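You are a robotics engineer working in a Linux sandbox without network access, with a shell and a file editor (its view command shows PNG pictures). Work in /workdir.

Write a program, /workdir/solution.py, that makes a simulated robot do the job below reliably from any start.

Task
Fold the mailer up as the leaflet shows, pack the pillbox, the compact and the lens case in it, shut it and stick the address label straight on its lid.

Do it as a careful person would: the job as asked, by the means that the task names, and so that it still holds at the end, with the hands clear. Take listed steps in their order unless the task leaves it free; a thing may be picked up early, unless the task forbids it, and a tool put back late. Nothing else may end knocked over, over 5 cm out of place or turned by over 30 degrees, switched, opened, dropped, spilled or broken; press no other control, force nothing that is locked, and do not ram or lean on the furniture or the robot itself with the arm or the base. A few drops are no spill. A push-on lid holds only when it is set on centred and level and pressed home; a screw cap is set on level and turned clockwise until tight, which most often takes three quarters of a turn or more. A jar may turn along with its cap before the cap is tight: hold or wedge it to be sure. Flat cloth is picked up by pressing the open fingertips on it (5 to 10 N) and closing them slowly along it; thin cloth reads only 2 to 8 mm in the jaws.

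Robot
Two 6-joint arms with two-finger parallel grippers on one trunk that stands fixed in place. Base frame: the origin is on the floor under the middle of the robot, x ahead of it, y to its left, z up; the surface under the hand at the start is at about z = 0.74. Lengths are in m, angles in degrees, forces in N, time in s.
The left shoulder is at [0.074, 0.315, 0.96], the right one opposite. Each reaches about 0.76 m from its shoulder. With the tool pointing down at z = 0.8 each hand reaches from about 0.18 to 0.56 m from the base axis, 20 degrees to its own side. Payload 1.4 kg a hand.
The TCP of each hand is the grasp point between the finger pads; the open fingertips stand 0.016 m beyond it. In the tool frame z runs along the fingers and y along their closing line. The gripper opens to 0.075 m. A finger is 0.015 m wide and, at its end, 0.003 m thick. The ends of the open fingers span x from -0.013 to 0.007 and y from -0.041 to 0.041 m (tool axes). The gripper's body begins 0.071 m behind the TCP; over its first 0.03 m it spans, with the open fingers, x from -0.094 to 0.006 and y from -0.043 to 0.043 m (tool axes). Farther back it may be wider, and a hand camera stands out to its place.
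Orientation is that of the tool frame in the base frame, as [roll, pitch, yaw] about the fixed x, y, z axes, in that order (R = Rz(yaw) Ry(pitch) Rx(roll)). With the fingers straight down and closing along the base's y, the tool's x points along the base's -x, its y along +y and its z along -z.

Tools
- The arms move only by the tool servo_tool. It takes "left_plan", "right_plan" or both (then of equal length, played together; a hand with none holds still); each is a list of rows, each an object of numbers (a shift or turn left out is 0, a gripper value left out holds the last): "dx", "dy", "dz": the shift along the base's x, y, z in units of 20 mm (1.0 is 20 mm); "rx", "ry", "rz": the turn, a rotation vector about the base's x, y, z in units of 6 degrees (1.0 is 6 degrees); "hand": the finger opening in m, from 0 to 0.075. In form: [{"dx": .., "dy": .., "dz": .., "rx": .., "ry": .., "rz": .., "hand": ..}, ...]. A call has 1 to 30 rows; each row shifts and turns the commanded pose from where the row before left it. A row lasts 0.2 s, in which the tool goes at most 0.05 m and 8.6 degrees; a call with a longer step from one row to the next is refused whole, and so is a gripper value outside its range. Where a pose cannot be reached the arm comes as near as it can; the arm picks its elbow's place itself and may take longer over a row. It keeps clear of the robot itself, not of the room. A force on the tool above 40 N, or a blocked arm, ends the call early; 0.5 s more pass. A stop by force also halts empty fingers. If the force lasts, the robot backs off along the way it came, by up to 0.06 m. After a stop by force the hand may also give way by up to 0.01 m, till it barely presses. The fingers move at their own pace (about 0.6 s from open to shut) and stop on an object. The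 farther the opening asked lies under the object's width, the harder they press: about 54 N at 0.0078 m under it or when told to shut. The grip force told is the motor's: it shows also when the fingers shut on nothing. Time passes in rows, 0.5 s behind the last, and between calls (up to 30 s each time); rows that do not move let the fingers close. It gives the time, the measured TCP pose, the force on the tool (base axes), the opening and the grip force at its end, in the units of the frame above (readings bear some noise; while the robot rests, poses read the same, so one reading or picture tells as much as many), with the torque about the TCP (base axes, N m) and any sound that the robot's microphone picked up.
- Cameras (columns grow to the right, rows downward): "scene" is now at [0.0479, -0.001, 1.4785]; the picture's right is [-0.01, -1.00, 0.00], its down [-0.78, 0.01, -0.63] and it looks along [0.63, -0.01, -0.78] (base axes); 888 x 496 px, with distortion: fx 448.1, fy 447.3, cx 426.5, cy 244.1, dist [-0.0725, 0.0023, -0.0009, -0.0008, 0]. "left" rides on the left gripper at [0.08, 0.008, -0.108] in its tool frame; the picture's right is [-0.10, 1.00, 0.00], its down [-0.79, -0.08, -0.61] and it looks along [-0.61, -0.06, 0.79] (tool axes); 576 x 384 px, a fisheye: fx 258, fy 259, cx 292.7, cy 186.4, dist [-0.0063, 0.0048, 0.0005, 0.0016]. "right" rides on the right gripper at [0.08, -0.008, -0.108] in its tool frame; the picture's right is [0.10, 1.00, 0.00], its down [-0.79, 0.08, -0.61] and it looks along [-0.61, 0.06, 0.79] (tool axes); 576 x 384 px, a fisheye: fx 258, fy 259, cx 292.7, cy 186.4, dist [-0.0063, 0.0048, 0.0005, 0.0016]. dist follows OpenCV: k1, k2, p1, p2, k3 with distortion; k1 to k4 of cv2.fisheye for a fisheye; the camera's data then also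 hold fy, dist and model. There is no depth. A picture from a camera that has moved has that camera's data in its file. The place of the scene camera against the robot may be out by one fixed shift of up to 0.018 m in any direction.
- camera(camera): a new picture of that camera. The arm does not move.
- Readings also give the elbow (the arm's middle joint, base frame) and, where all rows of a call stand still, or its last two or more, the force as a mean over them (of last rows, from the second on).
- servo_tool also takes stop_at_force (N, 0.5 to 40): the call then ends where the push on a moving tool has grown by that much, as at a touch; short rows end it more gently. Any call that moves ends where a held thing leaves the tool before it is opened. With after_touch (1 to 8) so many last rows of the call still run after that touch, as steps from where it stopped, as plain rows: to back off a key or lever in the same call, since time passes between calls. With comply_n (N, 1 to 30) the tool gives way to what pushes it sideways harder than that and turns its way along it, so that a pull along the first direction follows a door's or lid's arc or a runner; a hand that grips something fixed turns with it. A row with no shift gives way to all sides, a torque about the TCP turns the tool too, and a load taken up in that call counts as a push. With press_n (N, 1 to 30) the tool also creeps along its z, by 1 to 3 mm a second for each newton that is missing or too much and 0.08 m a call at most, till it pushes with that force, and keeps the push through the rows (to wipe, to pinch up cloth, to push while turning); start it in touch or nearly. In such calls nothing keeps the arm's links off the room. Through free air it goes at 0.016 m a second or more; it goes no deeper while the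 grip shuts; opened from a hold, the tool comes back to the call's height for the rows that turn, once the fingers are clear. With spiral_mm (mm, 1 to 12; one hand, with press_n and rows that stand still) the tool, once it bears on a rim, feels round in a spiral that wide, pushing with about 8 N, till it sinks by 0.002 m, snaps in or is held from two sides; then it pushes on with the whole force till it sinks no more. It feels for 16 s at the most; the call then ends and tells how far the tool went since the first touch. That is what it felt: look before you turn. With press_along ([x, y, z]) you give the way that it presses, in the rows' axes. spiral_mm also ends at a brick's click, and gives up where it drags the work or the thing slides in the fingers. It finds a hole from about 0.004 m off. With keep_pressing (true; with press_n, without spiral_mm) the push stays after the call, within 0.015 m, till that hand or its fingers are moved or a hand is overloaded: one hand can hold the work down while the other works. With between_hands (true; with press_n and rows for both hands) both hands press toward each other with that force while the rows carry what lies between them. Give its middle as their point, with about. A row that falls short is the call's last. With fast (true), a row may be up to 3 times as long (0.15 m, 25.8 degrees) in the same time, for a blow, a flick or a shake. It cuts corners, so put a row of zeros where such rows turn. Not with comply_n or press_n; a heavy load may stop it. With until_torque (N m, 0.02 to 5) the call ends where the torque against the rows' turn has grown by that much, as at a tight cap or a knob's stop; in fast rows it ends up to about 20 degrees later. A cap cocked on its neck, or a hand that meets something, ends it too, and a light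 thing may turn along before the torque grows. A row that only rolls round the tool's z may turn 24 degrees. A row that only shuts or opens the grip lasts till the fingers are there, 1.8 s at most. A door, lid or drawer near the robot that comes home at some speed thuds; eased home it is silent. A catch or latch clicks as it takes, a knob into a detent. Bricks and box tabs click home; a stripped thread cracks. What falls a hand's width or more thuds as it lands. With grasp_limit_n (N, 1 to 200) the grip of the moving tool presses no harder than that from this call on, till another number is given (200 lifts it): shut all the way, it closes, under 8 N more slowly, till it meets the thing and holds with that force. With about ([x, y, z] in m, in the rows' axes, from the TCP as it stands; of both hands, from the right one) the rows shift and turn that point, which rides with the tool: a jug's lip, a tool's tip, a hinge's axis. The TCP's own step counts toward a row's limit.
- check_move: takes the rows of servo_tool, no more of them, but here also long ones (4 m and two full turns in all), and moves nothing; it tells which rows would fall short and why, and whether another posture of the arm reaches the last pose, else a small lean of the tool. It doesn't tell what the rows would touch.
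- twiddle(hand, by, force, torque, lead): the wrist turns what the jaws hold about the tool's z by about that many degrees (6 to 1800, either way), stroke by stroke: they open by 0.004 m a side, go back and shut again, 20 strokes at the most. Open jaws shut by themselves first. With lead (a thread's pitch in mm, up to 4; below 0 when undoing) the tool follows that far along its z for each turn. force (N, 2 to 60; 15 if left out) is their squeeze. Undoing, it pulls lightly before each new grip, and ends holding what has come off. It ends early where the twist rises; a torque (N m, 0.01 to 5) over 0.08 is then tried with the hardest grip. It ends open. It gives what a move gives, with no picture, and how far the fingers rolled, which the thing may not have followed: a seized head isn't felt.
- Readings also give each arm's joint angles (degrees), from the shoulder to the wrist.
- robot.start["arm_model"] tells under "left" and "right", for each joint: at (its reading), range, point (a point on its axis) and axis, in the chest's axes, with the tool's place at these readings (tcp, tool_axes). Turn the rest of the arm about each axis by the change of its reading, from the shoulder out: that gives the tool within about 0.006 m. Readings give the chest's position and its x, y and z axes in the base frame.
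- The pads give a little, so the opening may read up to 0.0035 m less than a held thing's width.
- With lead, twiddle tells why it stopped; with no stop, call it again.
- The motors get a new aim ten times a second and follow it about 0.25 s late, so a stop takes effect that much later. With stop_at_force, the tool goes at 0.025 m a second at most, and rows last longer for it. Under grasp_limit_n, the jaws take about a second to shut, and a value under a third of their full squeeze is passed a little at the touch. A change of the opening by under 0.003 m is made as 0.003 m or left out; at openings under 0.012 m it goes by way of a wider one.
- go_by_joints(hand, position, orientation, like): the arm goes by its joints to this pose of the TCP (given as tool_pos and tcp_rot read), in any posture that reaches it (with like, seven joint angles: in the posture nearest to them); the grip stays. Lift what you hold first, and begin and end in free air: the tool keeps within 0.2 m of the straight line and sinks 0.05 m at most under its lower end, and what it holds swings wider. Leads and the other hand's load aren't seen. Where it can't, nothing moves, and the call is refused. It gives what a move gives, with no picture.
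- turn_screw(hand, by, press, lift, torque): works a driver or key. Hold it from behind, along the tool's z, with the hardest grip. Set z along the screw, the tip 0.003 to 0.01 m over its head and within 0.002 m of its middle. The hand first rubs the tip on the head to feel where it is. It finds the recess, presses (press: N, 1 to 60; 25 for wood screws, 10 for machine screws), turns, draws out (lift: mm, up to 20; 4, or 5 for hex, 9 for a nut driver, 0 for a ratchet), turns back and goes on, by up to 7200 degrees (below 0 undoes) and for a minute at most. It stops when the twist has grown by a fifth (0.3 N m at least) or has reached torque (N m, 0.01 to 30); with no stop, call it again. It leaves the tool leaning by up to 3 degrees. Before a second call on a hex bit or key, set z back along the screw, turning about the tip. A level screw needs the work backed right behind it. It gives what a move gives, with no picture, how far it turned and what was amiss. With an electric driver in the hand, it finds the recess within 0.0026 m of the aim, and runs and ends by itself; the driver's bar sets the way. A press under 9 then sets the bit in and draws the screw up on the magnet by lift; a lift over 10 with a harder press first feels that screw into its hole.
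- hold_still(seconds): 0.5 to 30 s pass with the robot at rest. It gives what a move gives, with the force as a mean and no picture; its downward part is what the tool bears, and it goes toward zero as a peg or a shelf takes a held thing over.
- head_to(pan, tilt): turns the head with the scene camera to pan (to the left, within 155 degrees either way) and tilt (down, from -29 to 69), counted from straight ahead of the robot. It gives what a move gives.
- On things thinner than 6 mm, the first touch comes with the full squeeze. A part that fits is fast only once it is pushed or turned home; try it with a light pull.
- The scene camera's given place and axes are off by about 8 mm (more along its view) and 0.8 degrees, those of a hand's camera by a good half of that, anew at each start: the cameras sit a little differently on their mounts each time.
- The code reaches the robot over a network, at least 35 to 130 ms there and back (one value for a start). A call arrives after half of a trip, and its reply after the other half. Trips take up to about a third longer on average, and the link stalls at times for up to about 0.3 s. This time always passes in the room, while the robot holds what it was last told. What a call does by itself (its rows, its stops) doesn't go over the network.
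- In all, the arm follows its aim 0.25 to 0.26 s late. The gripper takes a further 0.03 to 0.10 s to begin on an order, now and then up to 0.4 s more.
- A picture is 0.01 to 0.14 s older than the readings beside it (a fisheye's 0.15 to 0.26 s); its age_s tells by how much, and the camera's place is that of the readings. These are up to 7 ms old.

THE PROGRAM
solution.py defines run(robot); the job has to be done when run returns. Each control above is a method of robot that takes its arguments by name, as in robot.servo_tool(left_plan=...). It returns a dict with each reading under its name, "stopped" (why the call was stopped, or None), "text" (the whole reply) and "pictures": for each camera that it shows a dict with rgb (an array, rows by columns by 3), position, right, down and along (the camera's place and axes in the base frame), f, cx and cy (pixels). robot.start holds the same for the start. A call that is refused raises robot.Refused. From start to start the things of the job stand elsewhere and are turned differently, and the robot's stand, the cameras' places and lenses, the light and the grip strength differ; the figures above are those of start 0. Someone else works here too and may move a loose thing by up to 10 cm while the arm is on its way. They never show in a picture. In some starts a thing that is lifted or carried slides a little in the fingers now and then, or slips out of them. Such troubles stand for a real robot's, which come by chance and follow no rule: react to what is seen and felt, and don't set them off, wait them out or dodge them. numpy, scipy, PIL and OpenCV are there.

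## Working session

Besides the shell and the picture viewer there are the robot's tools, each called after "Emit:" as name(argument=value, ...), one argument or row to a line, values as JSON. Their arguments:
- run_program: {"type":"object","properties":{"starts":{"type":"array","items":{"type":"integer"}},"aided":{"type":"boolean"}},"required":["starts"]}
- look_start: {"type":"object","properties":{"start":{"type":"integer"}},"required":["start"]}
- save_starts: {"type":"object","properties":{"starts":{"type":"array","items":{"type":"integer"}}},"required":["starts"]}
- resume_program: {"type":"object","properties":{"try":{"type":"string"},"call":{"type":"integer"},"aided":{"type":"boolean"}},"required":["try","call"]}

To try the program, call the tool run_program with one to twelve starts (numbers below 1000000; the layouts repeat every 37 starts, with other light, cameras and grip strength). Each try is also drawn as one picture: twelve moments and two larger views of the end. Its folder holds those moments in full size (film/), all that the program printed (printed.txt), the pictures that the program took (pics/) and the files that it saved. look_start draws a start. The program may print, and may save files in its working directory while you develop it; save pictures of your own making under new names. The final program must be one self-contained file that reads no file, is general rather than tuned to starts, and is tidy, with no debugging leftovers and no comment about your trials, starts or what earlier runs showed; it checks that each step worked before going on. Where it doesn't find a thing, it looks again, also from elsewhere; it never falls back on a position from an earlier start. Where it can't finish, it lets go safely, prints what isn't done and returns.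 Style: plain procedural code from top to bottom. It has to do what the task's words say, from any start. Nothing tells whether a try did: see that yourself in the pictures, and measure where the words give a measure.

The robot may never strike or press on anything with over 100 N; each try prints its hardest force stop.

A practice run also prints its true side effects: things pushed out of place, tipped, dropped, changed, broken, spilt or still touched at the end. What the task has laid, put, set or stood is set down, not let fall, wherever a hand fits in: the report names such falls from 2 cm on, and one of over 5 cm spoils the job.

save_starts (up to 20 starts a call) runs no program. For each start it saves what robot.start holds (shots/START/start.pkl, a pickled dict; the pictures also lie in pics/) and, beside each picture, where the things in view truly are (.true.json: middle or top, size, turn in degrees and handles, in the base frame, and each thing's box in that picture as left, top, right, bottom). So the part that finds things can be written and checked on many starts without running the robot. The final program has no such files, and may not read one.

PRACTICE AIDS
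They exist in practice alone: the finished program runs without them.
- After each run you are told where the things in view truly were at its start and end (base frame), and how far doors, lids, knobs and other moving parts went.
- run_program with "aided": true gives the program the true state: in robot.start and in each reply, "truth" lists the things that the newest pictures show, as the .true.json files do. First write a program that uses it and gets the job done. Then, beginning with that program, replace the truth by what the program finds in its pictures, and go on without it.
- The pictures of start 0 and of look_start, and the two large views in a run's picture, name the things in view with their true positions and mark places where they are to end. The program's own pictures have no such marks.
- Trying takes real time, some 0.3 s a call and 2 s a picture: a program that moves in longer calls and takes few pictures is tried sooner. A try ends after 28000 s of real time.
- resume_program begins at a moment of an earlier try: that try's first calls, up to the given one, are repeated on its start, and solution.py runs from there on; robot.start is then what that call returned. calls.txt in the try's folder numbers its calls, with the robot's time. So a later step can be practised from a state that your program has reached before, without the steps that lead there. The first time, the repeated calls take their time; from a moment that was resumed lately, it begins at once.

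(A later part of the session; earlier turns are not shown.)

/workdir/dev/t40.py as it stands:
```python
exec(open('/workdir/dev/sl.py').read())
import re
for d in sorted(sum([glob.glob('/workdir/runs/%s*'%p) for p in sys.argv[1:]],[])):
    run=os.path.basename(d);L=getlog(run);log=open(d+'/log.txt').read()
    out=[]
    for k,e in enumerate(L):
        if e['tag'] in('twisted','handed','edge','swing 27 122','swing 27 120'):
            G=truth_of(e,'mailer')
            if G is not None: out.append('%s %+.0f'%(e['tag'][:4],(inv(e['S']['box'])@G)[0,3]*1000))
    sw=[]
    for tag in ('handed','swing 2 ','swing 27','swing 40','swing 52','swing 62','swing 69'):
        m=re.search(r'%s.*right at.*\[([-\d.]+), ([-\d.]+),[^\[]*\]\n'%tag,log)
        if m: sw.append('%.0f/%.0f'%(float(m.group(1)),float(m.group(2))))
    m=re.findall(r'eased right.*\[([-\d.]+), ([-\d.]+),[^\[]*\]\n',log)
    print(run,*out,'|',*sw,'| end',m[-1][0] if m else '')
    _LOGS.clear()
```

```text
truly, at the end (base frame, m): mailer middle [0.433, -0.072, 0.741], turned -88.0 degrees; address label middle [0.439, -0.087, 0.806], turned -89.0 degrees; label feeder middle [0.379, -0.434, 0.777], turned -83.0 degrees; mailer right wall top middle [0.436, -0.157, 0.805], turned to 85.8 degrees (shut 90.0, open 0.0); mailer right outer wall middle [0.436, -0.161, 0.773], turned to 89.6 degrees (shut 90.0, open 0.0); mailer right lid wing middle [0.436, -0.148, 0.781], turned to 93.9 degrees (shut 90.0, open 0.0); mailer right inner wall middle [0.436, -0.154, 0.774], turned to 93.6 degrees (shut 90.0, open 0.0); mailer lid middle [0.433, -0.072, 0.804], turned to 89.8 degrees (shut 90.0, open 0.0); mailer tuck flap middle [0.379, -0.074, 0.775], turned to 89.9 degrees (shut 90.0, open 0.0); mailer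 front wall middle [0.376, -0.074, 0.773], turned to 89.4 degrees (shut 90.0, open 0.0); lost property board middle [0.54, 0.291, 0.745], turned -123.0 degrees
truly, parts that move: mailer right outer wall turns from 90 (shut) to 0 (open) degrees: -0 at the start, -1 to 90.4 on the way, 89.6 at the end; mailer right wall top turns from 90 (shut) to 0 (open) degrees: 0 at the start, -0.1 to 88.2 on the way, 85.8 at the end; mailer right front ear turns from 90 (shut) to 0 (open) degrees: -0 at the start, -75 to 165.2 on the way, 89.5 at the end; mailer right inner wall turns from 90 (shut) to 0 (open) degrees: 0 at the start, 0 to 130.2 on the way, 93.6 at the end; mailer right back ear turns from 90 (shut) to 0 (open) degrees: 0 at the start, 0 to 165.1 on the way, 89.5 at the end; mailer front wall turns from 90 (shut) to 0 (open) degrees: 0 at the start, -41 to 160.1 on the way, 89.4 at the end; mailer back wall turns from 90 (shut) to 0 (open) degrees: -0 at the start, -0.2 to 111.3 on the way, 90.9 at the end; mailer right lid wing turns from 90 (shut) to 0 (open) degrees: 0 at the start, 0 to 166.8 on the way, 93.9 at the end
The mailer is packed, shut and labelled.

start 170: the program ran to its end; ended at 1253 s after 763 calls; force stops 0; side effects: none; picture: runs/105_start170/film.png
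truly, at the start (base frame, m): mailer middle [0.366, 0.001, 0.741], turned -86.0 degrees; pillbox middle [0.484, 0.271, 0.759], turned 175.0 degrees; mailer inside top [0.37, 0.001, 0.743], turned -86.0 degrees; compact middle [0.492, 0.351, 0.758], turned 175.0 degrees; lens case middle [0.499, 0.431, 0.758], turned 175.0 degrees; address label middle [0.343, -0.358, 0.815], turned -100.0 degrees; mailer right front ear middle [0.288, -0.115, 0.741], turned to -0.0 degrees (shut 90.0, open 0.0); mailer right outer wall middle [0.375, -0.119, 0.741], turned to -0.0 degrees (shut 90.0, open 0.0); mailer front wall middle [0.279, -0.006, 0.741], turned to 0.0 degrees (shut 90.0, open 0.0); mailer right wall top middle [0.377, -0.154, 0.741], turned to 0.0 degrees (shut 90.0, open 0.0); mailer right inner wall middle [0.38, -0.188, 0.741], turned to 0.0 degrees (shut 90.0, open 0.0); mailer right back ear middle [0.461, -0.103, 0.741], turned to 0.0 degrees (shut 90.0, open 0.0); mailer back wall middle [0.454, 0.007, 0.741], turned to -0.0 degrees (shut 90.0, open 0.0); mailer left front ear middle [0.272, 0.104, 0.741], turned to -0.0 degrees (shut 90.0, open 0.0); mailer left outer wall middle [0.358, 0.12, 0.741], turned to -0.0 degrees (shut 90.0, open 0.0); mailer right lid wing middle [0.548, -0.087, 0.741], turned to 0.0 degrees (shut 90.0, open 0.0)
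truly, at the end (base frame, m): address label middle [0.424, -0.038, 0.806], turned -91.0 degrees; label feeder middle [0.38, -0.365, 0.777], turned -100.0 degrees; lost property board middle [0.492, 0.356, 0.745], turned 175.0 degrees; mailer right wall top middle [0.424, -0.105, 0.805], turned to 85.6 degrees (shut 90.0, open 0.0); mailer right outer wall middle [0.424, -0.108, 0.773], turned to 89.6 degrees (shut 90.0, open 0.0); mailer right inner wall middle [0.424, -0.101, 0.774], turned to 93.7 degrees (shut 90.0, open 0.0); mailer right lid wing middle [0.425, -0.095, 0.781], turned to 93.8 degrees (shut 90.0, open 0.0); mailer left wall top middle [0.425, 0.065, 0.805], turned to 86.8 degrees (shut 90.0, open 0.0)
truly, parts that move: mailer right front ear turns from 90 (shut) to 0 (open) degrees: -0 at the start, -75.6 to 165.8 on the way, 89.5 at the end; mailer right outer wall turns from 90 (shut) to 0 (open) degrees: -0 at the start, -2.2 to 90.4 on the way, 89.6 at the end; mailer front wall turns from 90 (shut) to 0 (open) degrees: 0 at the start, -39.8 to 160.3 on the way, 89.4 at the end; mailer right wall top turns from 90 (shut) to 0 (open) degrees: 0 at the start, -0.1 to 88 on the way, 85.6 at the end; mailer right inner wall turns from 90 (shut) to 0 (open) degrees: 0 at the start, -0.1 to 132.8 on the way, 93.7 at the end; mailer right back ear turns from 90 (shut) to 0 (open) degrees: 0 at the start, 0 to 162 on the way, 89.5 at the end; mailer back wall turns from 90 (shut) to 0 (open) degrees: -0 at the start, -0.1 to 119.3 on the way, 90.9 at the end; mailer left front ear turns from 90 (shut) to 0 (open) degrees: -0 at the start, -75.6 to 165.7 on the way, 89.6 at the end
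The mailer is packed, shut and labelled.
```

```bash
cd /workdir && ls && ls src dev && python3 dev/t40.py 105 2>&1 | tail -60
```

```text
__pycache__
dev
pics
runs
shots
solution.py
src
src_080
src_083
src_086
src_091
src_098
src_104
start0
dev:
act.py
air.py
ang.py
b.sh
build.py
cam.py
card.py
clear.py
data.py
dbg.py
dry.py
ed.py
ends.py
exp1.py
exp10.py
exp11.py
exp12.py
exp13.py
exp14.py
exp15.py
exp16.py
exp17.py
exp18.py
exp19.py
exp2.py
exp20.py
exp21.py
exp22.py
exp23.py
exp24.py
exp25.py
exp26.py
exp27.py
exp28.py
exp29.py
exp3.py
exp30.py
exp31.py
exp32.py
exp33.py
exp34.py
exp35.py
exp36.py
exp37.py
exp38.py
exp39.py
exp4.py
exp40.py
exp41.py
exp42.py
exp43.py
exp44.py
exp45.py
exp46.py
exp47.py
exp5.py
exp6.py
exp7.py
exp8.py
exp9.py
fake.py
flat.py
geo.py
hov.py
hov2.py
kin.py
l.sh
last.sh
lay.pkl
lg.sh
lib.py
model.py
mont.py
motion.py
motion0.py
paths.py
pics.py
reach.py
show.py
sl.py
t1.py
t10.py
t11.py
t12.py
t13.py
t14.py
t15.py
t16.py
t17.py
t18.py
t19.py
t2.py
t20.py
t21.py
t22.py
t23.py
t3.py
t30.py
t31.py
t32.py
t33.py
t34.py
t35.py
t36.py
t37.py
t38.py
t39.py
t4.py
t40.py
t41.py
t42.py
t5.py
t6.py
t7.py
t8.py
t9.py
tc.py
tf.py
things.py
tips.py
tlog.py
tthings.py

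src:
cam.py
card.py
dbg.py
erect.py
flat.py
head.py
kin.py
label.py
look.py
main.py
model.py
motion.py
pack.py
shut.py
things.py
tips.py
105_start150 twis +0 hand +1 edge -1 swin -1 | 2/73 6/120 21/128 31/131 45/133 56/133 74/130 | end 91.2
105_start160 twis +3 hand +3 edge +1 swin +1 | 2/76 6/134 21/125 33/128 47/128 62/126 74/123 | end 91.5
105_start161 twis +1 hand +1 edge -3 swin -3 | 3/75 4/124 21/131 30/133 44/134 55/134 66/132 | end 89.3
105_start162 twis -0 hand -0 edge -4 swin -4 | 6/64 4/117 22/129 32/134 44/135 53/134 72/130 | end 89.6
105_start163 twis +2 hand +2 edge -3 swin -3 | 3/72 3/122 21/130 31/134 44/135 53/134 72/131 | end 84.0
105_start164 twis +2 hand +2 edge +0 swin +0 | 1/80 4/132 19/130 29/132 43/132 58/130 66/128 | end 91.4
105_start165 twis +1 hand +1 edge -3 swin -3 | 2/72 2/125 18/130 29/134 41/134 52/134 70/131 | end 89.6
105_start166 twis -1 hand -1 edge -5 swin -5 | 1/79 4/125 19/130 30/134 43/135 54/135 69/132 | end 91.2
105_start167 twis -0 hand -0 edge -5 swin -5 | 2/77 4/132 18/132 28/135 42/136 54/136 68/134 | end 87.9
105_start168 twis -1 hand -1 edge -5 swin -5 | 2/78 5/132 15/132 26/135 41/137 53/137 70/134 | end 91.2
105_start169 twis -1 hand +0 edge -4 swin -4 | 2/76 4/125 19/127 31/132 44/134 56/134 72/132 | end 91.2
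105_start170 twis -0 hand -0 edge -2 swin -2 | 4/74 5/125 21/130 32/133 45/134 56/134 69/132 | end 88.4
```

```bash
cd /workdir && cp -r src src_105 && cat dev/build.py && python3 dev/build.py final && wc solution.py && sed -n 1,330p solution.py
```

```text
import sys,re,py_compile
ORDER=['kin','cam','model','tips','motion','flat','card','things','look','erect','pack','shut','label','main']
text=''.join(open(f'/workdir/src/{f}.py').read() for f in ORDER)
if 'final' in sys.argv:
    text=open('/workdir/src/head.py').read()+''.join(l for l in text.splitlines(True) if not l.rstrip().endswith('#dev'))
else:
    text+=open('/workdir/src/dbg.py').read()
    for a in sys.argv[1:]:
        text+='\n'+a+'\n'
open('/workdir/solution.py','w').write(text)
py_compile.compile('/workdir/solution.py',doraise=True)
print(len(text.splitlines()),'lines')
2054 lines
 2054 12898 91718 solution.py
"""Fold a mailer up, pack three things in it, shut it and stick its address label on.

The arms and cameras are first calibrated on the flat blank. From then on the scene camera follows the mailer with a
model of its panels; each step looks at what it has done, and is tried again if that falls short.
"""
import contextlib
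import itertools
import math
import re
from functools import partial
import numpy as np
import cv2
from scipy.optimize import least_squares
from scipy.spatial import cKDTree
from scipy.spatial.transform import Rotation as Rot

TABLE = 0.74
SIDE = {'left': 1.0, 'right': -1.0}
Q_LOW = np.radians([-148, -88, 2, -88, -88, -118])
Q_HIGH = np.radians([148, 118, 175, 88, 88, 118])


def rx(a):
    c, s = math.cos(a), math.sin(a)
    return np.array([[1, 0, 0], [0, c, -s], [0, s, c]])


def ry(a):
    c, s = math.cos(a), math.sin(a)
    return np.array([[c, 0, s], [0, 1, 0], [-s, 0, c]])


def rz(a):
    c, s = math.cos(a), math.sin(a)
    return np.array([[c, -s, 0], [s, c, 0], [0, 0, 1]])


def frame(R=None, p=(0, 0, 0)):
    T = np.eye(4)
    if R is not None:
        T[:3, :3] = R
    T[:3, 3] = p
    return T


def inv(T):
    return frame(T[:3, :3].T, -T[:3, :3].T @ T[:3, 3])


def apply(T, pts):
    return np.asarray(pts, float) @ T[:3, :3].T + T[:3, 3]


def rotvec(R):
    return cv2.Rodrigues(np.ascontiguousarray(R))[0].ravel()


def rotmat(v):
    return cv2.Rodrigues(np.asarray(v, float).reshape(3, 1))[0]


def unit(v):
    v = np.asarray(v, float)
    return v / np.linalg.norm(v)


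def links(hand, q):
    """Frames of the six joints and of the TCP."""
    out = []
    T = frame(None, (0.06, 0.3 * SIDE[hand], 0.96))
    steps = ((rz, (0, 0, 0)), (ry, (0.02, 0, 0)), (ry, (0, 0, 0.264)), (ry, (-0.06, 0, 0.245)),
             (rx, (0, 0, 0.074)), (rz, (0, 0, 0)))
    for (turn, shift), a in zip(steps, q):
        T = T @ frame(turn(a), shift)
        out.append(T)
    out.append(T @ frame(None, (0.044, 0, 0.1663)))
    return out


def fk(hand, q):
    return links(hand, q)[-1]


def ik(hand, T):
    """Joint angles for a TCP pose, and the margin (rad) to the nearest limit; below 0 if out of reach."""
    R = T[:3, :3]
    w = T[:3, 3] - R @ (0.044, 0, 0.1663) - (0.06, 0.3 * SIDE[hand], 0.96)
    q1 = math.atan2(w[1], w[0])
    M = rz(-q1) @ R
    q5 = math.asin(max(-1.0, min(1.0, -M[1, 2])))
    pitch = math.atan2(M[0, 2], M[2, 2])
    if pitch < -0.5:
        pitch += 2 * math.pi
    q6 = math.atan2(M[1, 0], M[1, 1])
    r = math.hypot(w[0], w[1]) - 0.02 - 0.074 * math.sin(pitch)
    z = w[2] - 0.074 * math.cos(pitch)
    a, b, bend = 0.264, math.hypot(0.06, 0.245), math.atan2(0.06, 0.245)
    c = (r * r + z * z - a * a - b * b) / (2 * a * b)
    e = math.acos(max(-1.0, min(1.0, c)))
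    q2 = math.atan2(r, z) - math.atan2(b * math.sin(e), a + b * math.cos(e))
    q3 = e + bend
    q = np.array([q1, q2, q3, pitch - q2 - q3, q5, q6])
    margin = min(np.min(q - Q_LOW), np.min(Q_HIGH - q), e - 0.2 if c < 1 else -0.2 - 3 * (c - 1))
    return q, margin


def read_pose(reply, hand):
    R = Rot.from_euler('xyz', reply[hand + '_tcp_rot'], degrees=True).as_matrix()
    return frame(R, reply[hand + '_tool_pos'])


def read_joints(reply, hand):
    a = reply[hand + '_joint angles']
    s = -SIDE[hand]
    return np.radians([s * a[0], a[1], a[3], a[4], s * (a[5] - 90), s * a[6]])


def blend(A, B, s):
    R = rotmat(rotvec(B[:3, :3] @ A[:3, :3].T) * s) @ A[:3, :3]
    return frame(R, A[:3, 3] + s * (B[:3, 3] - A[:3, 3]))


def row_between(A, B):
    d = (B[:3, 3] - A[:3, 3]) / 0.02
    w = np.degrees(rotvec(B[:3, :3] @ A[:3, :3].T)) / 6
    return dict(zip(('dx', 'dy', 'dz', 'rx', 'ry', 'rz'), map(float, np.r_[d, w])))


def pose(p, heading, pitch=0, roll=0, point=(0, 0, 0)):
    """A hand pose with its point at p. heading: where the camera's side faces; the wrist leans to that side by
    pitch and to the tool's +y by roll (degrees)."""
    R = rz(math.radians(heading)) @ rx(math.radians(180 + roll)) @ ry(-math.radians(pitch))
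    return frame(R, np.asarray(p, float) - R @ point)


def planar(x, y, yaw=0):
    return frame(rz(math.radians(yaw)), (x, y, 0))


def yaw_of(T):
    return math.degrees(math.atan2(T[1, 0], T[0, 0]))


def moved(T, x=0.0, y=0.0, z=0.0):
    return frame(None, (x, y, z)) @ T


def up(T, z):
    return moved(T, z=z)


def cam_pose(pic):
    R = np.array([pic['right'], pic['down'], pic['along']], float).T
    u, _, vt = np.linalg.svd(R)
    return frame(u @ vt, pic['position'])


def lens(pic, P):
    """Pixels of points that are given in the camera's axes."""
    P = np.asarray(P, float)
    k = pic['dist']
    if pic['model'] == 'fisheye':
        r = np.hypot(P[..., 0], P[..., 1]) + 1e-9
        t = np.arctan2(r, P[..., 2])
        t2 = t * t
        d = t * (1 + t2 * (k[0] + t2 * (k[1] + t2 * (k[2] + t2 * k[3])))) / r
        x, y = P[..., 0] * d, P[..., 1] * d
    else:
        z = np.maximum(P[..., 2], 1e-3)
        a, b = P[..., 0] / z, P[..., 1] / z
        r2 = np.minimum(a * a + b * b, 3.0)
        d = 1 + r2 * (k[0] + r2 * (k[1] + r2 * k[4]))
        x = a * d + 2 * k[2] * a * b + k[3] * (r2 + 2 * a * a)
        y = b * d + k[2] * (r2 + 2 * b * b) + 2 * k[3] * a * b
    return np.stack([pic['f'] * x + pic['cx'], pic['fy'] * y + pic['cy']], -1)


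def project(pic, C, pts):
    return lens(pic, apply(inv(C), pts))


def rays(pic, uv):
    """Unit directions, in the camera's axes, of pixels."""
    K = np.array([[pic['f'], 0, pic['cx']], [0, pic['fy'], pic['cy']], [0, 0, 1]])
    uv = np.asarray(uv, float).reshape(-1, 1, 2)
    D = np.asarray(pic['dist'], float)
    if pic['model'] == 'fisheye':
        xy = cv2.fisheye.undistortPoints(uv, K, D)
    else:
        xy = cv2.undistortPoints(uv, K, D)
    d = np.c_[xy.reshape(-1, 2), np.ones(len(xy))]
    return d / np.linalg.norm(d, axis=1, keepdims=True)


def on_plane(pic, C, uv, z):
    d = rays(pic, uv) @ C[:3, :3].T
    return C[:3, 3] + d * ((z - C[2, 3]) / d[:, 2:])


def sample(img, uv):
    uv = np.asarray(uv, np.float32)
    return cv2.remap(img, uv[..., 0], uv[..., 1], cv2.INTER_LINEAR, borderMode=cv2.BORDER_CONSTANT)


# The mailer's own axes: origin in the middle of its floor, x toward the lid, y to the left, z up.
CARD = 0.003


def mirrored(half):
    return half + [(x, -y) for x, y in half[::-1] if y]


def make_panels():
    """Name -> (parent, point on the crease, direction from the crease into the panel, outline)."""
    notch = [(-0.1195 + 0.011 * math.sin(a), 0.011 * math.cos(a)) for a in np.radians([0, 30, 60, 90])]
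    notch[-1] = (notch[-1][0], 0)
    corner = [(0.268 + 0.02 * math.sin(a), 0.054 + 0.02 * math.cos(a)) for a in np.radians([0, 30, 60, 90])]
    P = {'floor': (None, (0, 0), (1, 0), mirrored([(-0.0565, 0.088), (0.0565, 0.088)])),
         'front': ('floor', (-0.0565, 0), (-1, 0), mirrored([(-0.0565, 0.085), (-0.1195, 0.085)] + notch)),
         'back': ('floor', (0.0565, 0), (1, 0), mirrored([(0.0565, 0.085), (0.1195, 0.085)])),
         'lid': ('back', (0.1195, 0), (1, 0), mirrored([(0.1195, 0.077), (0.229, 0.077)])),
         'tuck': ('lid', (0.229, 0), (1, 0), mirrored([(0.229, 0.074)] + corner))}
    ear = [(0.060, 0.085), (0.060, 0.136), (0.063, 0.140), (0.1035, 0.140), (0.116, 0.113), (0.1175, 0.085)]
    wing = [(0.122, 0.077), (0.128, 0.097), (0.143, 0.1145), (0.171, 0.133), (0.205, 0.133), (0.223, 0.077)]
    for name, s in SIDE.items():
        def put(part, parent, y, outline):
            P[name + ' ' + part] = (parent, (0, s * y), (0, s), [(a, s * b) for a, b in outline])
        put('front ear', 'front', 0.085, [(-x, y) for x, y in ear])
        put('back ear', 'back', 0.085, ear)
        put('wing', 'lid', 0.077, wing)
        put('outer', 'floor', 0.088, [(-0.058, 0.088), (-0.058, 0.1513), (0.058, 0.1513), (0.058, 0.088)])
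        put('top', name + ' outer', 0.1513, [(-0.054, 0.1513), (-0.054, 0.158), (0.054, 0.158), (0.054, 0.1513)])
        put('inner', name + ' top', 0.158, [(-0.054, 0.158), (-0.052, 0.2215), (0.052, 0.2215), (0.054, 0.158)])
    return P


PANELS = make_panels()


def panel_frames(angles):
    """For each panel, the map from the flat blank to the folded one; angles in degrees."""
    F = {}
    for name, (parent, point, out, _) in PANELS.items():
        if parent is None:
            F[name] = np.eye(4)
            continue
        R = rotmat(np.array([out[1], -out[0], 0.0]) * math.radians(angles.get(name, 0.0)))
        p = np.array([point[0], point[1], 0.0])
        F[name] = F[parent] @ frame(R, p - R @ p)
    return F


def inside(outline, xy):
    """Which of the points lie in the polygon."""
    a = np.asarray(outline)
    b = np.roll(a, -1, 0)
    x, y = xy[..., 0, None], xy[..., 1, None]
    cross = (a[:, 1] > y) != (b[:, 1] > y)
    at = a[:, 0] + (y - a[:, 1]) * (b[:, 0] - a[:, 0]) / (b[:, 1] - a[:, 1] + 1e-12)
    return (cross & (x < at)).sum(-1) % 2 == 1


def make_rim(step=0.004):
    """Points along the blank's cut edges: panel, place and outward normal."""
    names, pts, normals = [], [], []
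    for name, (_, _, _, outline) in PANELS.items():
        a = np.array(outline)
        for p, q in zip(a, np.roll(a, -1, 0)):
            n = max(1, int(round(np.linalg.norm(q - p) / step)))
            out = unit([q[1] - p[1], p[0] - q[0]])
            if inside(a, (p + q) / 2 + out * 0.0005):
                out = -out
            for t in (np.arange(n) + 0.5) / n:
                x = p + t * (q - p)
                if not any(inside(v[3], x + out * 0.0005) for v in PANELS.values()):
                    names.append(name), pts.append([*x, 0]), normals.append([*out, 0])
    return np.array(names), np.array(pts), np.array(normals)


RIM_PANEL, RIM, RIM_OUT = make_rim()


def find_tips(pic):
    """Pixels of the two open fingertips in a hand picture, or None."""
    grey = cv2.GaussianBlur(pic['rgb'].astype(np.float32).mean(2), (0, 0), 0.6)
    found = []
    for x0, x1 in ((185, 275), (315, 405)):
        part = cv2.resize(grey[120:225, x0:x1], None, fx=4, fy=4, interpolation=cv2.INTER_CUBIC)
        dark, light = np.percentile(part[-60:], 10), np.percentile(part, 70)
        _, label = cv2.connectedComponents((part < dark + 0.35 * (light - dark)).astype(np.uint8))
        finger = label == np.bincount(label[-1], minlength=2)[1:].argmax() + 1
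        ys, xs = np.nonzero(finger)
        if len(ys) < 4000 or ys.min() < 24:
            return None
        y, x = ys.min(), int(xs[ys <= ys.min() + 3].mean())
        a, b = max(x - 40, 0), x + 40
        light = np.median(part[y - 20:y - 8, a:b])
        dark = np.percentile(part[y + 20:y + 50, a:b], 8)
        ys, xs = np.nonzero(part[y - 12:y + 40, a:b] < (light + dark) / 2)
        if light < 1.6 * dark or not len(ys):
            return None
        top = ys.min()
        if not 20 < np.ptp(xs[(ys > top + 14) & (ys <= top + 24)]) < 46:
            return None
        u = xs[ys <= top + 16].mean() + a
        found.append(((u + 0.5) / 4 - 0.5 + x0, (top + y - 12) / 4 - 0.5 + 120))
    return np.array(found)


# The joints are springs behind dry friction: how stiff they are, and how far they trail their aim
# when they go down and when they go up.
STIFF = np.array([80.0, 80.0, 80.0, 10.0, 10.0, 10.0])
TRAIL = np.radians([[-0.38, -2.1, -1.1, -1.35, -0.95, -0.72], [0.38, 1.5, 0.75, 1.1, 0.9, 0.72]])
PLAY = np.radians([0.25, 0.05, 0.0, 0.1, 0.2, 0.08])
MOST_BIAS = np.radians([1.2, 1.5, 1.2, 5, 5, 3])
TIP = 0.016
WIDE = 0.075
NO_PUSH = np.zeros(6)

S = {}


class Failed(Exception):
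    """A step could not be done."""


def begin(robot):
    S.clear()
    S.update(robot=robot, reply=robot.start, heard=0, astray=set())
    for hand in SIDE:
```

```bash
cd /workdir && for d in runs/105_*; do echo $d; grep -E "TROUBLE|SAID (stopped|left hand|right hand|the )|put back" $d/printed.txt | grep -v "held thing" | cut -c1-170 | head -5; done
```

```text
runs/105_start150
runs/105_start160
runs/105_start161
runs/105_start162
runs/105_start163
runs/105_start164
runs/105_start165
runs/105_start166
runs/105_start167
runs/105_start168
runs/105_start169
runs/105_start170
```

```bash
cd /workdir && sed -n 330,800p solution.py
```

```text
    for hand in SIDE:
        T = read_pose(robot.start, hand)
        mount = inv(T) @ cam_pose(robot.start['pictures'][hand])
        S[hand] = dict(aim=T, want=ik(hand, T)[0], way=np.zeros(6), push=NO_PUSH, trail=TRAIL.copy(),
                       grip=min(robot.start[hand + '_gripper_width'], WIDE), offset=np.zeros(6), play=PLAY.copy(), bias=np.zeros(6),
                       mount=mount, eye=mount)


def jacobian(hand, q):
    L = links(hand, q)
    axes = [T[:3, a] for T, a in zip(L, (2, 1, 1, 1, 0, 2))]
    return np.array([np.r_[np.cross(a, L[-1][:3, 3] - T[:3, 3]), a] for a, T in zip(axes, L)]).T


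def motor_angles(hand):
    return ik(hand, read_pose(S['reply'], hand))[0]


def joints(hand):
    """The true joint angles, as far as they are known."""
    H = S[hand]
    return motor_angles(hand) + H['offset'] - H['play'] * H['way']


def to_tip(T):
    return T @ frame(None, (0, 0, TIP))


def tip_ik(hand, T):
    return ik(hand, T @ frame(None, (0, 0, -TIP)))


def where(hand):
    """Pose of the point between the fingertips."""
    return to_tip(fk(hand, joints(hand)))


def angles_for(hand, T):
    """Joint angles for a fingertip pose; where that is only just within reach or not quite, the hand leans a little."""
    def leant(turn):
        return frame(rotmat(turn) @ T[:3, :3], T[:3, 3])

    for _ in range(30):
        q, margin = tip_ik(hand, T)
        if margin > 0.04:
            return q
        T = leant(0.008 * unit([tip_ik(hand, leant(axis))[1] - margin + 1e-9 for axis in 0.002 * np.eye(3)]))
    if margin < -0.02:
        raise Failed('a place is out of the %s hand\'s reach' % hand)
    return q


def wanted(hand):
    return to_tip(fk(hand, S[hand]['want']))


def wrench(push):
    """A force, or a force and a torque, as six numbers."""
    return np.r_[push, 0, 0, 0][:6]


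def send(rows, again=True, **options):
    """rows: hand -> list of (joint angles, opening, push). The aim leads by the friction and the push."""
    aims = {}
    for hand, path in rows.items():
        H = S[hand]
        aims[hand] = [(H['aim'], H['grip'])]
        for q, grip, push in path:
            H['way'] = np.clip(H['way'] + (q - H['want']) / np.radians(0.06), -1, 1)
            lead = H['trail'].mean(0) + H['way'] * (np.diff(H['trail'], axis=0)[0] / 2 + H['play'])
            lead = lead + jacobian(hand, q).T @ push / STIFF + H['bias'] - H['offset']
            H['aim'] = fk(hand, np.clip(q + lead, Q_LOW + 0.005, Q_HIGH - 0.005))
            H['want'], H['grip'], H['push'] = q, grip, push
            aims[hand].append((H['aim'], grip))
    done, now = 0, {hand: a.pop(0)[0] for hand, a in aims.items()}
    while done < len(path):
        plans, owner = {hand + '_plan': [] for hand in rows}, []
        for k in range(done, len(path)):
            steps = {hand: row_between(now[hand], a[k][0]) for hand, a in aims.items()}
            size = np.array([list(row.values()) for row in steps.values()])
            parts = int(max(np.linalg.norm(size[:, :3], axis=1).max() / 2.4, np.linalg.norm(size[:, 3:], axis=1).max() / 1.38)) + 1
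            if owner and len(owner) + parts > 30:
                break
            owner += [k] * parts
            for hand, row in steps.items():
                opening = float(np.clip(aims[hand][k][1], 0, WIDE))
                plans[hand + '_plan'] += [dict({n: v / parts for n, v in row.items()}, hand=opening)] * parts
                now[hand] = aims[hand][k][0]
        reply = S['reply'] = S['robot'].servo_tool(**plans, **options)
        S['heard'] += 'click' in reply['text']
        if 'out of reach' in reply['text']:
            S['astray'] |= set(rows)
            if 'would meet' in reply['text'] or any(float(m) > 0.002 for m in re.findall(r'short by ([\d.]+) m', reply['text'])):
                for hand in rows:
                    S[hand]['aim'] = read_pose(reply, hand)
                raise Failed('an arm could not get where it had to')
            # A hand that falls short only in its turn goes on from the turn that it has.
            for hand in rows:
                if hand + ' hand out of reach' in reply['text']:
                    now[hand] = frame(read_pose(reply, hand)[:3, :3], now[hand][:3, 3])
        done = owner[-1] + 1
        if reply['stopped']:
            # A stop sets the aims of both hands back to where they are.
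            for hand in SIDE:
                S[hand]['aim'] = now[hand] = read_pose(reply, hand)
            row = re.search(r'row (\d+)', reply['stopped'])
            go_on = 'held thing' in reply['stopped'] and row
            if not go_on:
                for hand in rows:
                    S[hand].update(way=np.zeros(6), push=NO_PUSH, bias=np.zeros(6))
                    S[hand]['want'] = joints(hand)
            for hand in SIDE:
                if hand not in rows and again:
                    send({hand: [(S[hand]['want'], S[hand]['grip'], S[hand]['push'])] * 2}, again=False)
            if not go_on:
                return False
            done = owner[int(row.group(1)) - 1]
    for hand in rows:
        S[hand]['aim'] = now[hand]
    return True


def move(speed=0.12, rest=1, options=None, **paths):
    """Lead the fingertips through their paths together. A path is a pose or a list of poses, each alone or
    as (pose, opening, push), where None keeps what was; paths of several poses keep step with each other."""
    count = max(len(p) if isinstance(p, list) else 1 for p in paths.values())
    keys = {}
    for hand, path in paths.items():
        H = S[hand]
        keys[hand] = [(wanted(hand), H['grip'], H['push'])]
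        for key in path if isinstance(path, list) else [path]:
            key = (key + (None,) * 2)[:3] if isinstance(key, tuple) else (key, None, None)
            keys[hand].append(tuple(old if new is None else new for old, new in zip(keys[hand][-1], key)))
        keys[hand] += [keys[hand][-1]] * (count + 1 - len(keys[hand]))
    rows = {hand: [] for hand in paths}
    for k in range(count):
        n = 1
        for key in keys.values():
            A, B = key[k][0], key[k + 1][0]
            way = max(np.linalg.norm(B[:3, 3] - A[:3, 3]), 0.2 * np.linalg.norm(rotvec(B[:3, :3] @ A[:3, :3].T)))
            n = max(n, math.ceil(way / (0.2 * speed) - 0.01))
        for hand, key in keys.items():
            (A, g0, f0), (B, g1, f1) = key[k], key[k + 1]
            for i in range(1, n + 1):
                s = i / n
                rows[hand].append((angles_for(hand, blend(A, B, s)), g0 + (g1 - g0) * s, wrench(f0) * (1 - s) + wrench(f1) * s))
    for path in rows.values():
        path += [path[-1]] * rest
    return send(rows, **(options or {}))


def settle(*hands, within=0.001, tries=4):
    """In free air: learn the friction from what is missing, and close the gap."""
    for _ in range(tries):
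        rows = {}
        for hand in hands:
            H = S[hand]
            gap = H['want'] - joints(hand)
            miss = jacobian(hand, H['want']) @ gap
            if np.linalg.norm(miss[:3]) < within and np.linalg.norm(miss[3:]) < 10 * within:
                continue
            for j in np.nonzero(np.abs(gap) > np.radians(0.05))[0]:
                if abs(H['way'][j]) > 0.9:
                    k = int(H['way'][j] > 0)
                    H['trail'][k, j] = np.clip(H['trail'][k, j] + 0.75 * gap[j], TRAIL[k, j] - 0.017, TRAIL[k, j] + 0.017)
                if gap[j] * H['way'][j] > 0 or abs(gap[j]) > np.radians(0.15):
                    H['way'][j] = np.sign(gap[j])
            rows[hand] = [(H['want'], H['grip'], H['push'])] * 2
        if not rows:
            return
        send(rows)


def make_up(hand, gain=0.7):
    """Under load: add what the joints fell short by to their lead. Gives how far the fingertips are off."""
    H = S[hand]
    gap = H['want'] - joints(hand)
    H['bias'] = np.clip(H['bias'] + gain * gap, -MOST_BIAS, MOST_BIAS)
    return np.linalg.norm(where(hand)[:3, 3] - wanted(hand)[:3, 3])


def unload(hand):
    S[hand].update(bias=np.zeros(6), push=NO_PUSH)


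def stay(hand, rows=3, grip=None, **options):
    """Keep the hand where it is for some rows, with another opening if one is given."""
    H = S[hand]
    send({hand: [(H['want'], H['grip'] if grip is None else grip, H['push'])] * rows}, **options)


def relax(hand, grip):
    """Take all load off the hand where it has got to, then open it."""
    unload(hand)
    S[hand].update(way=np.zeros(6))
    S[hand].update(want=joints(hand))
    stay(hand)
    stay(hand, 3, grip, grasp_limit_n=200)


def wait(seconds):
    S['reply'] = S['robot'].hold_still(seconds=seconds)


def width(hand):
    return S['reply'][hand + '_gripper_width']


def squeeze(hand):
    """Shut the jaws hard, and wait until they press."""
    for _ in range(5):
        if S['reply'][hand + '_grip_force'] < 25 or S[hand]['grip'] > 0:
            stay(hand, 3, 0.0, grasp_limit_n=200)


def clamp(hand, what):
    """Shut the jaws, and see that they hold a layer of card."""
    squeeze(hand)
    if not 0.0008 < width(hand) < 0.006:
        raise Failed(what + ' was missed')


def reach_margin(hand, poses):
    return min(tip_ik(hand, T)[1] for T in poses)


def passable(hand, poses):
    """Whether the arm can go through the poses without meeting the robot."""
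    H = S[hand]
    aims = [H['aim']] + [fk(hand, tip_ik(hand, T)[0] + H['trail'].mean(0) - H['offset']) for T in poses]
    text = S['robot'].check_move(**{hand + '_plan': [row_between(A, B) for A, B in zip(aims, aims[1:])]})['text']
    return 'short by' not in text


def aim_at(hand, T):
    """In free air: go to a pose by the joints, whatever the arm was told before."""
    H, q = S[hand], tip_ik(hand, T)[0]
    aim = fk(hand, q + H['trail'].mean(0) - H['offset'])
    S['reply'] = S['robot'].go_by_joints(hand=hand, position=aim[:3, 3].tolist(),
                                         orientation=Rot.from_matrix(aim[:3, :3]).as_euler('xyz', degrees=True).tolist())
    H.update(aim=aim, want=q, way=np.zeros(6))
    S['astray'].discard(hand)


def park(*hands):
    """Bring the hands out of the scene camera's view of the table."""
    for hand in hands:
        unload(hand)
    move(0.2, **{hand: pose((0.3, 0.4 * SIDE[hand], 1.03), 180, 25) for hand in hands})
    for hand in S['astray'] & set(hands):
        aim_at(hand, wanted(hand))


def picture(camera):
    pic = S['robot'].camera(camera=camera)['pictures'][camera]
    return pic


def eye_of(hand):
    return fk(hand, joints(hand)) @ S[hand]['eye']


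OPEN_RIM = np.array([not any(inside(v[3], (p + n * 0.006)[:2]) for v in PANELS.values()) for p, n in zip(RIM, RIM_OUT)])


def nudge(x):
    return frame(rotmat(x[3:6]), x[:3])


def fit_blank(pic, X, reaches=(24, 18, 14, 10, 8, 6, 4, 3)):
    """Refine X, the flat blank's pose in the camera's axes, on its outline. Also gives the number of points that fit."""
    pts, out = RIM[OPEN_RIM] + (0, 0, CARD / 2), RIM_OUT[OPEN_RIM]
    rgb = cv2.GaussianBlur(pic['rgb'].astype(np.float32), (0, 0), 0.7)
    blue = np.log(rgb[..., 2] + 8)
    for reach in reaches:
        P = apply(X, pts)
        uv = lens(pic, P)
        along = lens(pic, apply(X, pts + np.cross(out, (0, 0, 0.001)))) - uv
        across = np.c_[along[:, 1], -along[:, 0]] / (np.linalg.norm(along, axis=1, keepdims=True) + 1e-9)
        across *= np.sign((across * (lens(pic, apply(X, pts + out * 0.001)) - uv)).sum(1))[:, None]
        s = np.arange(-reach - 2, reach + 2.01, 0.5)
        line = uv[:, None] + across[:, None] * s[None, :, None]
        level, red = sample(blue, line), sample(rgb[..., 0], line)
        drop = level[:, :-4] - level[:, 4:]
        drop[np.minimum(red[:, 4:], red[:, :-4]) < 0.42 * np.percentile(red[:, 0], 70)] = 0
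        k = np.clip(drop.argmax(1), 1, drop.shape[1] - 2)
        a, b, c = (drop[np.arange(len(k)), k + d] for d in (-1, 0, 1))
        target = uv + across * (s[2:-2][k] + 0.5 * np.clip((a - c) / (2 * (a - 2 * b + c) - 1e-9), -1, 1))[:, None]
        seen = (b > 0.1) & (a > 0) & (c > 0) & (P[:, 2] > 0.02)
        scale = max(0.5, reach / 6)
        for _ in range(4):
            P = apply(X, pts)
            uv = lens(pic, P)
            miss = ((target - uv) * across).sum(1)
            J = np.stack([((lens(pic, apply(nudge(e), P)) - uv) * across).sum(1) for e in np.eye(6) * 1e-4], 1) / 1e-4
            w = seen / (scale ** 2 + miss ** 2)
            info = J.T @ (J * w[:, None])
            X = nudge(np.linalg.solve(info + np.diag([1e4] * 3 + [400] * 3), J.T @ (w * miss))) @ X
    good = seen & (np.abs(miss) < 1.2)
    return X, int(good.sum()) * (good.sum() > 0.72 * seen.sum())


def calibrate(views, tips, box):
    """Joint offsets, joint play and camera mounts from views of the flat blank. Gives its pose and the misfit."""
    ends = np.array([(0.0055, -0.0396, TIP), (0.0055, 0.0396, TIP)])

    def unpack(p):
        parts = {hand: p[3 + 18 * i:21 + 18 * i] for i, hand in enumerate(SIDE)}
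        return box @ frame(rz(p[2]), (p[0], p[1], 0)), parts

    def misses(p):
        B, parts = unpack(p)
        out = [p[:3] / (0.02, 0.02, 0.05)]
        for hand, x in parts.items():
            eye = S[hand]['mount'] @ nudge(x[12:])
            out += [x[:6] / 0.025, (x[6:12] - PLAY) / 0.002, x[12:] / ([0.005] * 3 + [0.008] * 3)]
            if hand in tips:
                out.append((project(tips[hand][0], eye, ends) - tips[hand][1]).ravel() / 0.4)
            for view in views:
                if view['hand'] == hand:
                    T = to_tip(fk(hand, view['q'] + x[:6] - x[6:12] * view['way']))
                    D = inv(T) @ to_tip(B @ inv(view['X']) @ inv(eye))
                    out += [D[:3, 3] / 0.0008, rotvec(D[:3, :3]) / 0.005]
        return np.concatenate(out)

    fit = least_squares(misses, np.zeros(39), loss='soft_l1', f_scale=2.0, x_scale=0.01, max_nfev=25)
    B, parts = unpack(fit.x)
    for hand, x in parts.items():
        H = S[hand]
        H['want'] = H['want'] + x[:6] - H['offset']
        H.update(offset=x[:6], play=x[6:12], eye=H['mount'] @ nudge(x[12:]))
    return B, np.sqrt(np.mean(fit.fun ** 2))


def make_creases(step=0.004):
    """Points along the creases: the panel that turns about them, their place and the way into that panel."""
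    names, pts, ways = [], [], []
    for name, (parent, point, out, outline) in PANELS.items():
        ends = np.array([p for p in outline if abs(np.subtract(p, point) @ out) < 1e-6])
        if parent:
            n = int(np.linalg.norm(ends[-1] - ends[0]) / step)
            for t in (np.arange(n) + 0.5) / n:
                names.append(name), pts.append([*(ends[0] + t * (ends[-1] - ends[0])), 0]), ways.append([*out, 0])
    return np.array(names), np.array(pts), np.array(ways, float)


def make_chart():
    """The flat blank, a pixel to the millimetre, with the number of the panel in each pixel."""
    chart = np.full((512, 512), 255, np.uint8)
    for k, panel in enumerate(PANELS.values()):
        cv2.fillPoly(chart, [np.round(np.array(panel[3])[:, ::-1] * 1000 + (255, 150)).astype(np.int32)], k)
    return chart


NAMES = list(PANELS)
CREASE_PANEL, CREASE, CREASE_IN = make_creases()
EDGE = np.r_[RIM, CREASE]
EDGE_OUT = np.r_[RIM_OUT, -CREASE_IN]
EDGE_PANEL = np.array([NAMES.index(n) for n in [*RIM_PANEL, *CREASE_PANEL]])
EDGE_PARENT = np.array([NAMES.index(n) for n in [*RIM_PANEL, *(PANELS[n][0] for n in CREASE_PANEL)]])
CHART = make_chart()
ARM_BLOCKS = ((1, (-0.05, -0.055, -0.03), (0.05, 0.055, 0.3)), (2, (-0.11, -0.05, -0.04), (-0.01, 0.05, 0.28)),
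              (3, (-0.095, -0.04, -0.035), (0.035, 0.04, 0.108)), (6, (-0.096, -0.05, -0.17), (0.008, 0.05, -0.06)),
              (6, (0, -0.022, -0.128), (0.1, 0.022, -0.093)), (6, (-0.06, -0.055, -0.06), (0.008, 0.055, -0.02)),
              (6, (-0.03, -0.045, -0.02), (0.008, 0.045, TIP)))


def card_edges(angles, eye):
    """The folded card's edges that show from eye, in the mailer's axes: their places, their directions,
    how far each shows as a dark cut rather than as a step, and their panels."""
    F = np.array(list(panel_frames(angles).values()))
    R = F[EDGE_PANEL, :3, :3]
    P = np.einsum('nij,nj->ni', R, EDGE) + F[EDGE_PANEL, :3, 3]
    out, face, other = np.einsum('nij,nj->ni', R, EDGE_OUT), R[:, :, 2], F[EDGE_PARENT, :3, 2]
    view = eye - P
    view /= np.linalg.norm(view, axis=1, keepdims=True)
    crease = EDGE_PANEL != EDGE_PARENT
    cut = np.clip((out * view).sum(1) / 0.4, 0, 1) * ~crease * (P[:, 2] > 0.004)
    middle = (face + other) / 2
    P = P + middle * (np.sign((middle * view).sum(1)) * (1 - cut) * CARD / 2)[:, None]
    seen = ~crease | ((face * other).sum(1) < 0.85)
    for k, T in enumerate(F):
        a, b = (P + view * 0.004 - T[:3, 3]) @ T[:3, :3], (eye - T[:3, 3]) @ T[:3, :3]
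        hit = a[:, :2] + (b[:2] - a[:, :2]) * (a[:, 2] / (a[:, 2] - b[2] + 1e-9))[:, None]
        i, j = np.clip(hit * 1000 + (150.5, 255.5), 0, 511).astype(int).T
        seen &= (a[:, 2] * b[2] > 0) | (CHART[i, j] != k) | (EDGE_PANEL == k) | (EDGE_PARENT == k)
    return P[seen], np.cross(out, face)[seen], cut[seen], EDGE_PANEL[seen]


def arms_in(pic, C):
    """Mask of the pixels that the arms may cover."""
    mask = np.zeros(pic['rgb'].shape[:2], np.uint8)
    for hand in SIDE:
        L = links(hand, joints(hand))
        for k, low, high in ARM_BLOCKS:
            uv = project(pic, C, apply(L[k], list(itertools.product(*zip(low, high)))))
            cv2.fillConvexPoly(mask, cv2.convexHull(np.round(uv).astype(np.int32)), 1)
    return cv2.dilate(mask, np.ones((7, 7), np.uint8))


def edge_maps(pic, hidden):
    """For eight directions, how much each pixel looks like a step and like a dark line; 0 is no evidence."""
    level = cv2.GaussianBlur(np.log(pic['rgb'].astype(np.float32) + 10), (0, 0), 0.8)
    gy, gx = np.gradient(level, axis=(0, 1))
    grey = level.mean(2)
    xx, yy, xy = (cv2.Sobel(grey, -1, i, j, ksize=3) / 4 for i, j in ((2, 0), (0, 2), (1, 1)))
    maps = np.zeros((2, 8) + grey.shape, np.float32)
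    for k in range(8):
        c, s = math.cos(k * math.pi / 8), math.sin(k * math.pi / 8)
        across, along = c * gx + s * gy, c * gy - s * gx
        step = np.maximum(np.abs(across).max(2) - 0.7 * np.abs(along).max(2), 0)
        line = np.maximum(c * c * xx + 2 * c * s * xy + s * s * yy, 0)
        maps[:, k] = step / (step + 0.06) - 0.22, line / (line + 0.05) - 0.15
    return maps * (hidden == 0)


def evidence(pic, maps, X, edges, shifts=np.zeros((1, 3))):
    """How well each edge is borne out, with the mailer at X in the camera's axes and moved by each of the shifts."""
    P, along, cut, _ = edges
    at = lens(pic, apply(X, P))
    d = lens(pic, apply(X, P + along * 0.004)) - at
    length = np.linalg.norm(d, axis=1)
    # Edges that fall on each other in the picture share their evidence.
    pairs = cKDTree(at).query_pairs(3.0, output_type='ndarray').T
    near = np.exp(-((at[pairs[0]] - at[pairs[1]]) ** 2).sum(1) / 2.9)
    crowd = length + sum(np.bincount(a, near * length[b], len(at)) for a, b in (pairs, pairs[::-1]))
    way = np.round(np.arctan2(d[:, 0], -d[:, 1]) * 8 / math.pi).astype(int) % 8
    height, width = maps.shape[2:]
    uv = np.clip(lens(pic, apply(X, P + shifts[:, None])), 0, (width - 1, height - 1)).astype(np.float32)
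    uv[..., 1] += way * height
    step, line = (sample(m.reshape(-1, width), uv) for m in maps)
    return (cut * line + (1 - cut) * step) * length / np.maximum(crowd, 3.0)


def place_card(pic, C, maps, B, edges, reach, step, turns):
    """The best pose on a grid around B."""
    line = np.arange(-reach, reach + step / 2, step)
    shifts = np.array([(x, y, 0) for x in line for y in line])
    scores = np.array([evidence(pic, maps, inv(C) @ B @ planar(0, 0, a), edges, shifts).sum(1) for a in turns])
    i, j = np.unravel_index(scores.argmax(), scores.shape)
    return B @ planar(0, 0, turns[i]) @ frame(None, shifts[j])


def search_card(pic, C, maps, B, angles, reach, turn):
    """The mailer's rough pose, far and wide around B."""
    wide = np.array([[cv2.blur(cv2.dilate(m, np.ones((5, 5))), (3, 3)) for m in kind] for kind in maps])
    edges = [e[::4] for e in card_edges(angles, apply(inv(B), C[:3, 3]))]
    return place_card(pic, C, wide, B, edges, reach, 0.008, np.arange(-turn, turn + 1, 4))


def fit_card(pic, C, maps, B, guess, free):
    """The mailer's pose near B and its free angles, each within its range. Also gives how well they fit (0 to 1)."""
    angles = dict(guess)

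    def edges():
        return card_edges(angles, apply(inv(B), C[:3, 3]))

    def scan(name, values):
        scores = []
        for angles[name] in values:
            scores.append(evidence(pic, maps, inv(C) @ B, edges()).sum() - 0.02 * abs(angles[name] - guess.get(name, 0)))
        angles[name] = float(values[np.argmax(scores)])

    B = place_card(pic, C, maps, B, [e[::2] for e in edges()], 0.016, 0.002, np.arange(-7, 7.1, 1))
    for size in (1, 1, 0.5, 0.2) if len(free) > 1 else (1, 0.5, 0.2):
        for name in sorted(free, key=NAMES.index):
            low, high = free[name]
            near = np.clip(angles.get(name, 0) + size * np.arange(-5, 5.1), low, high)
            scan(name, np.arange(low, high + 1, 1.5) if size == 1 else near)
        B = place_card(pic, C, maps, B, edges(), 0.004 * size, 0.001 * size, np.arange(-3, 4) * 0.5 * size)
    found = evidence(pic, maps, inv(C) @ B, edges())[0]
```

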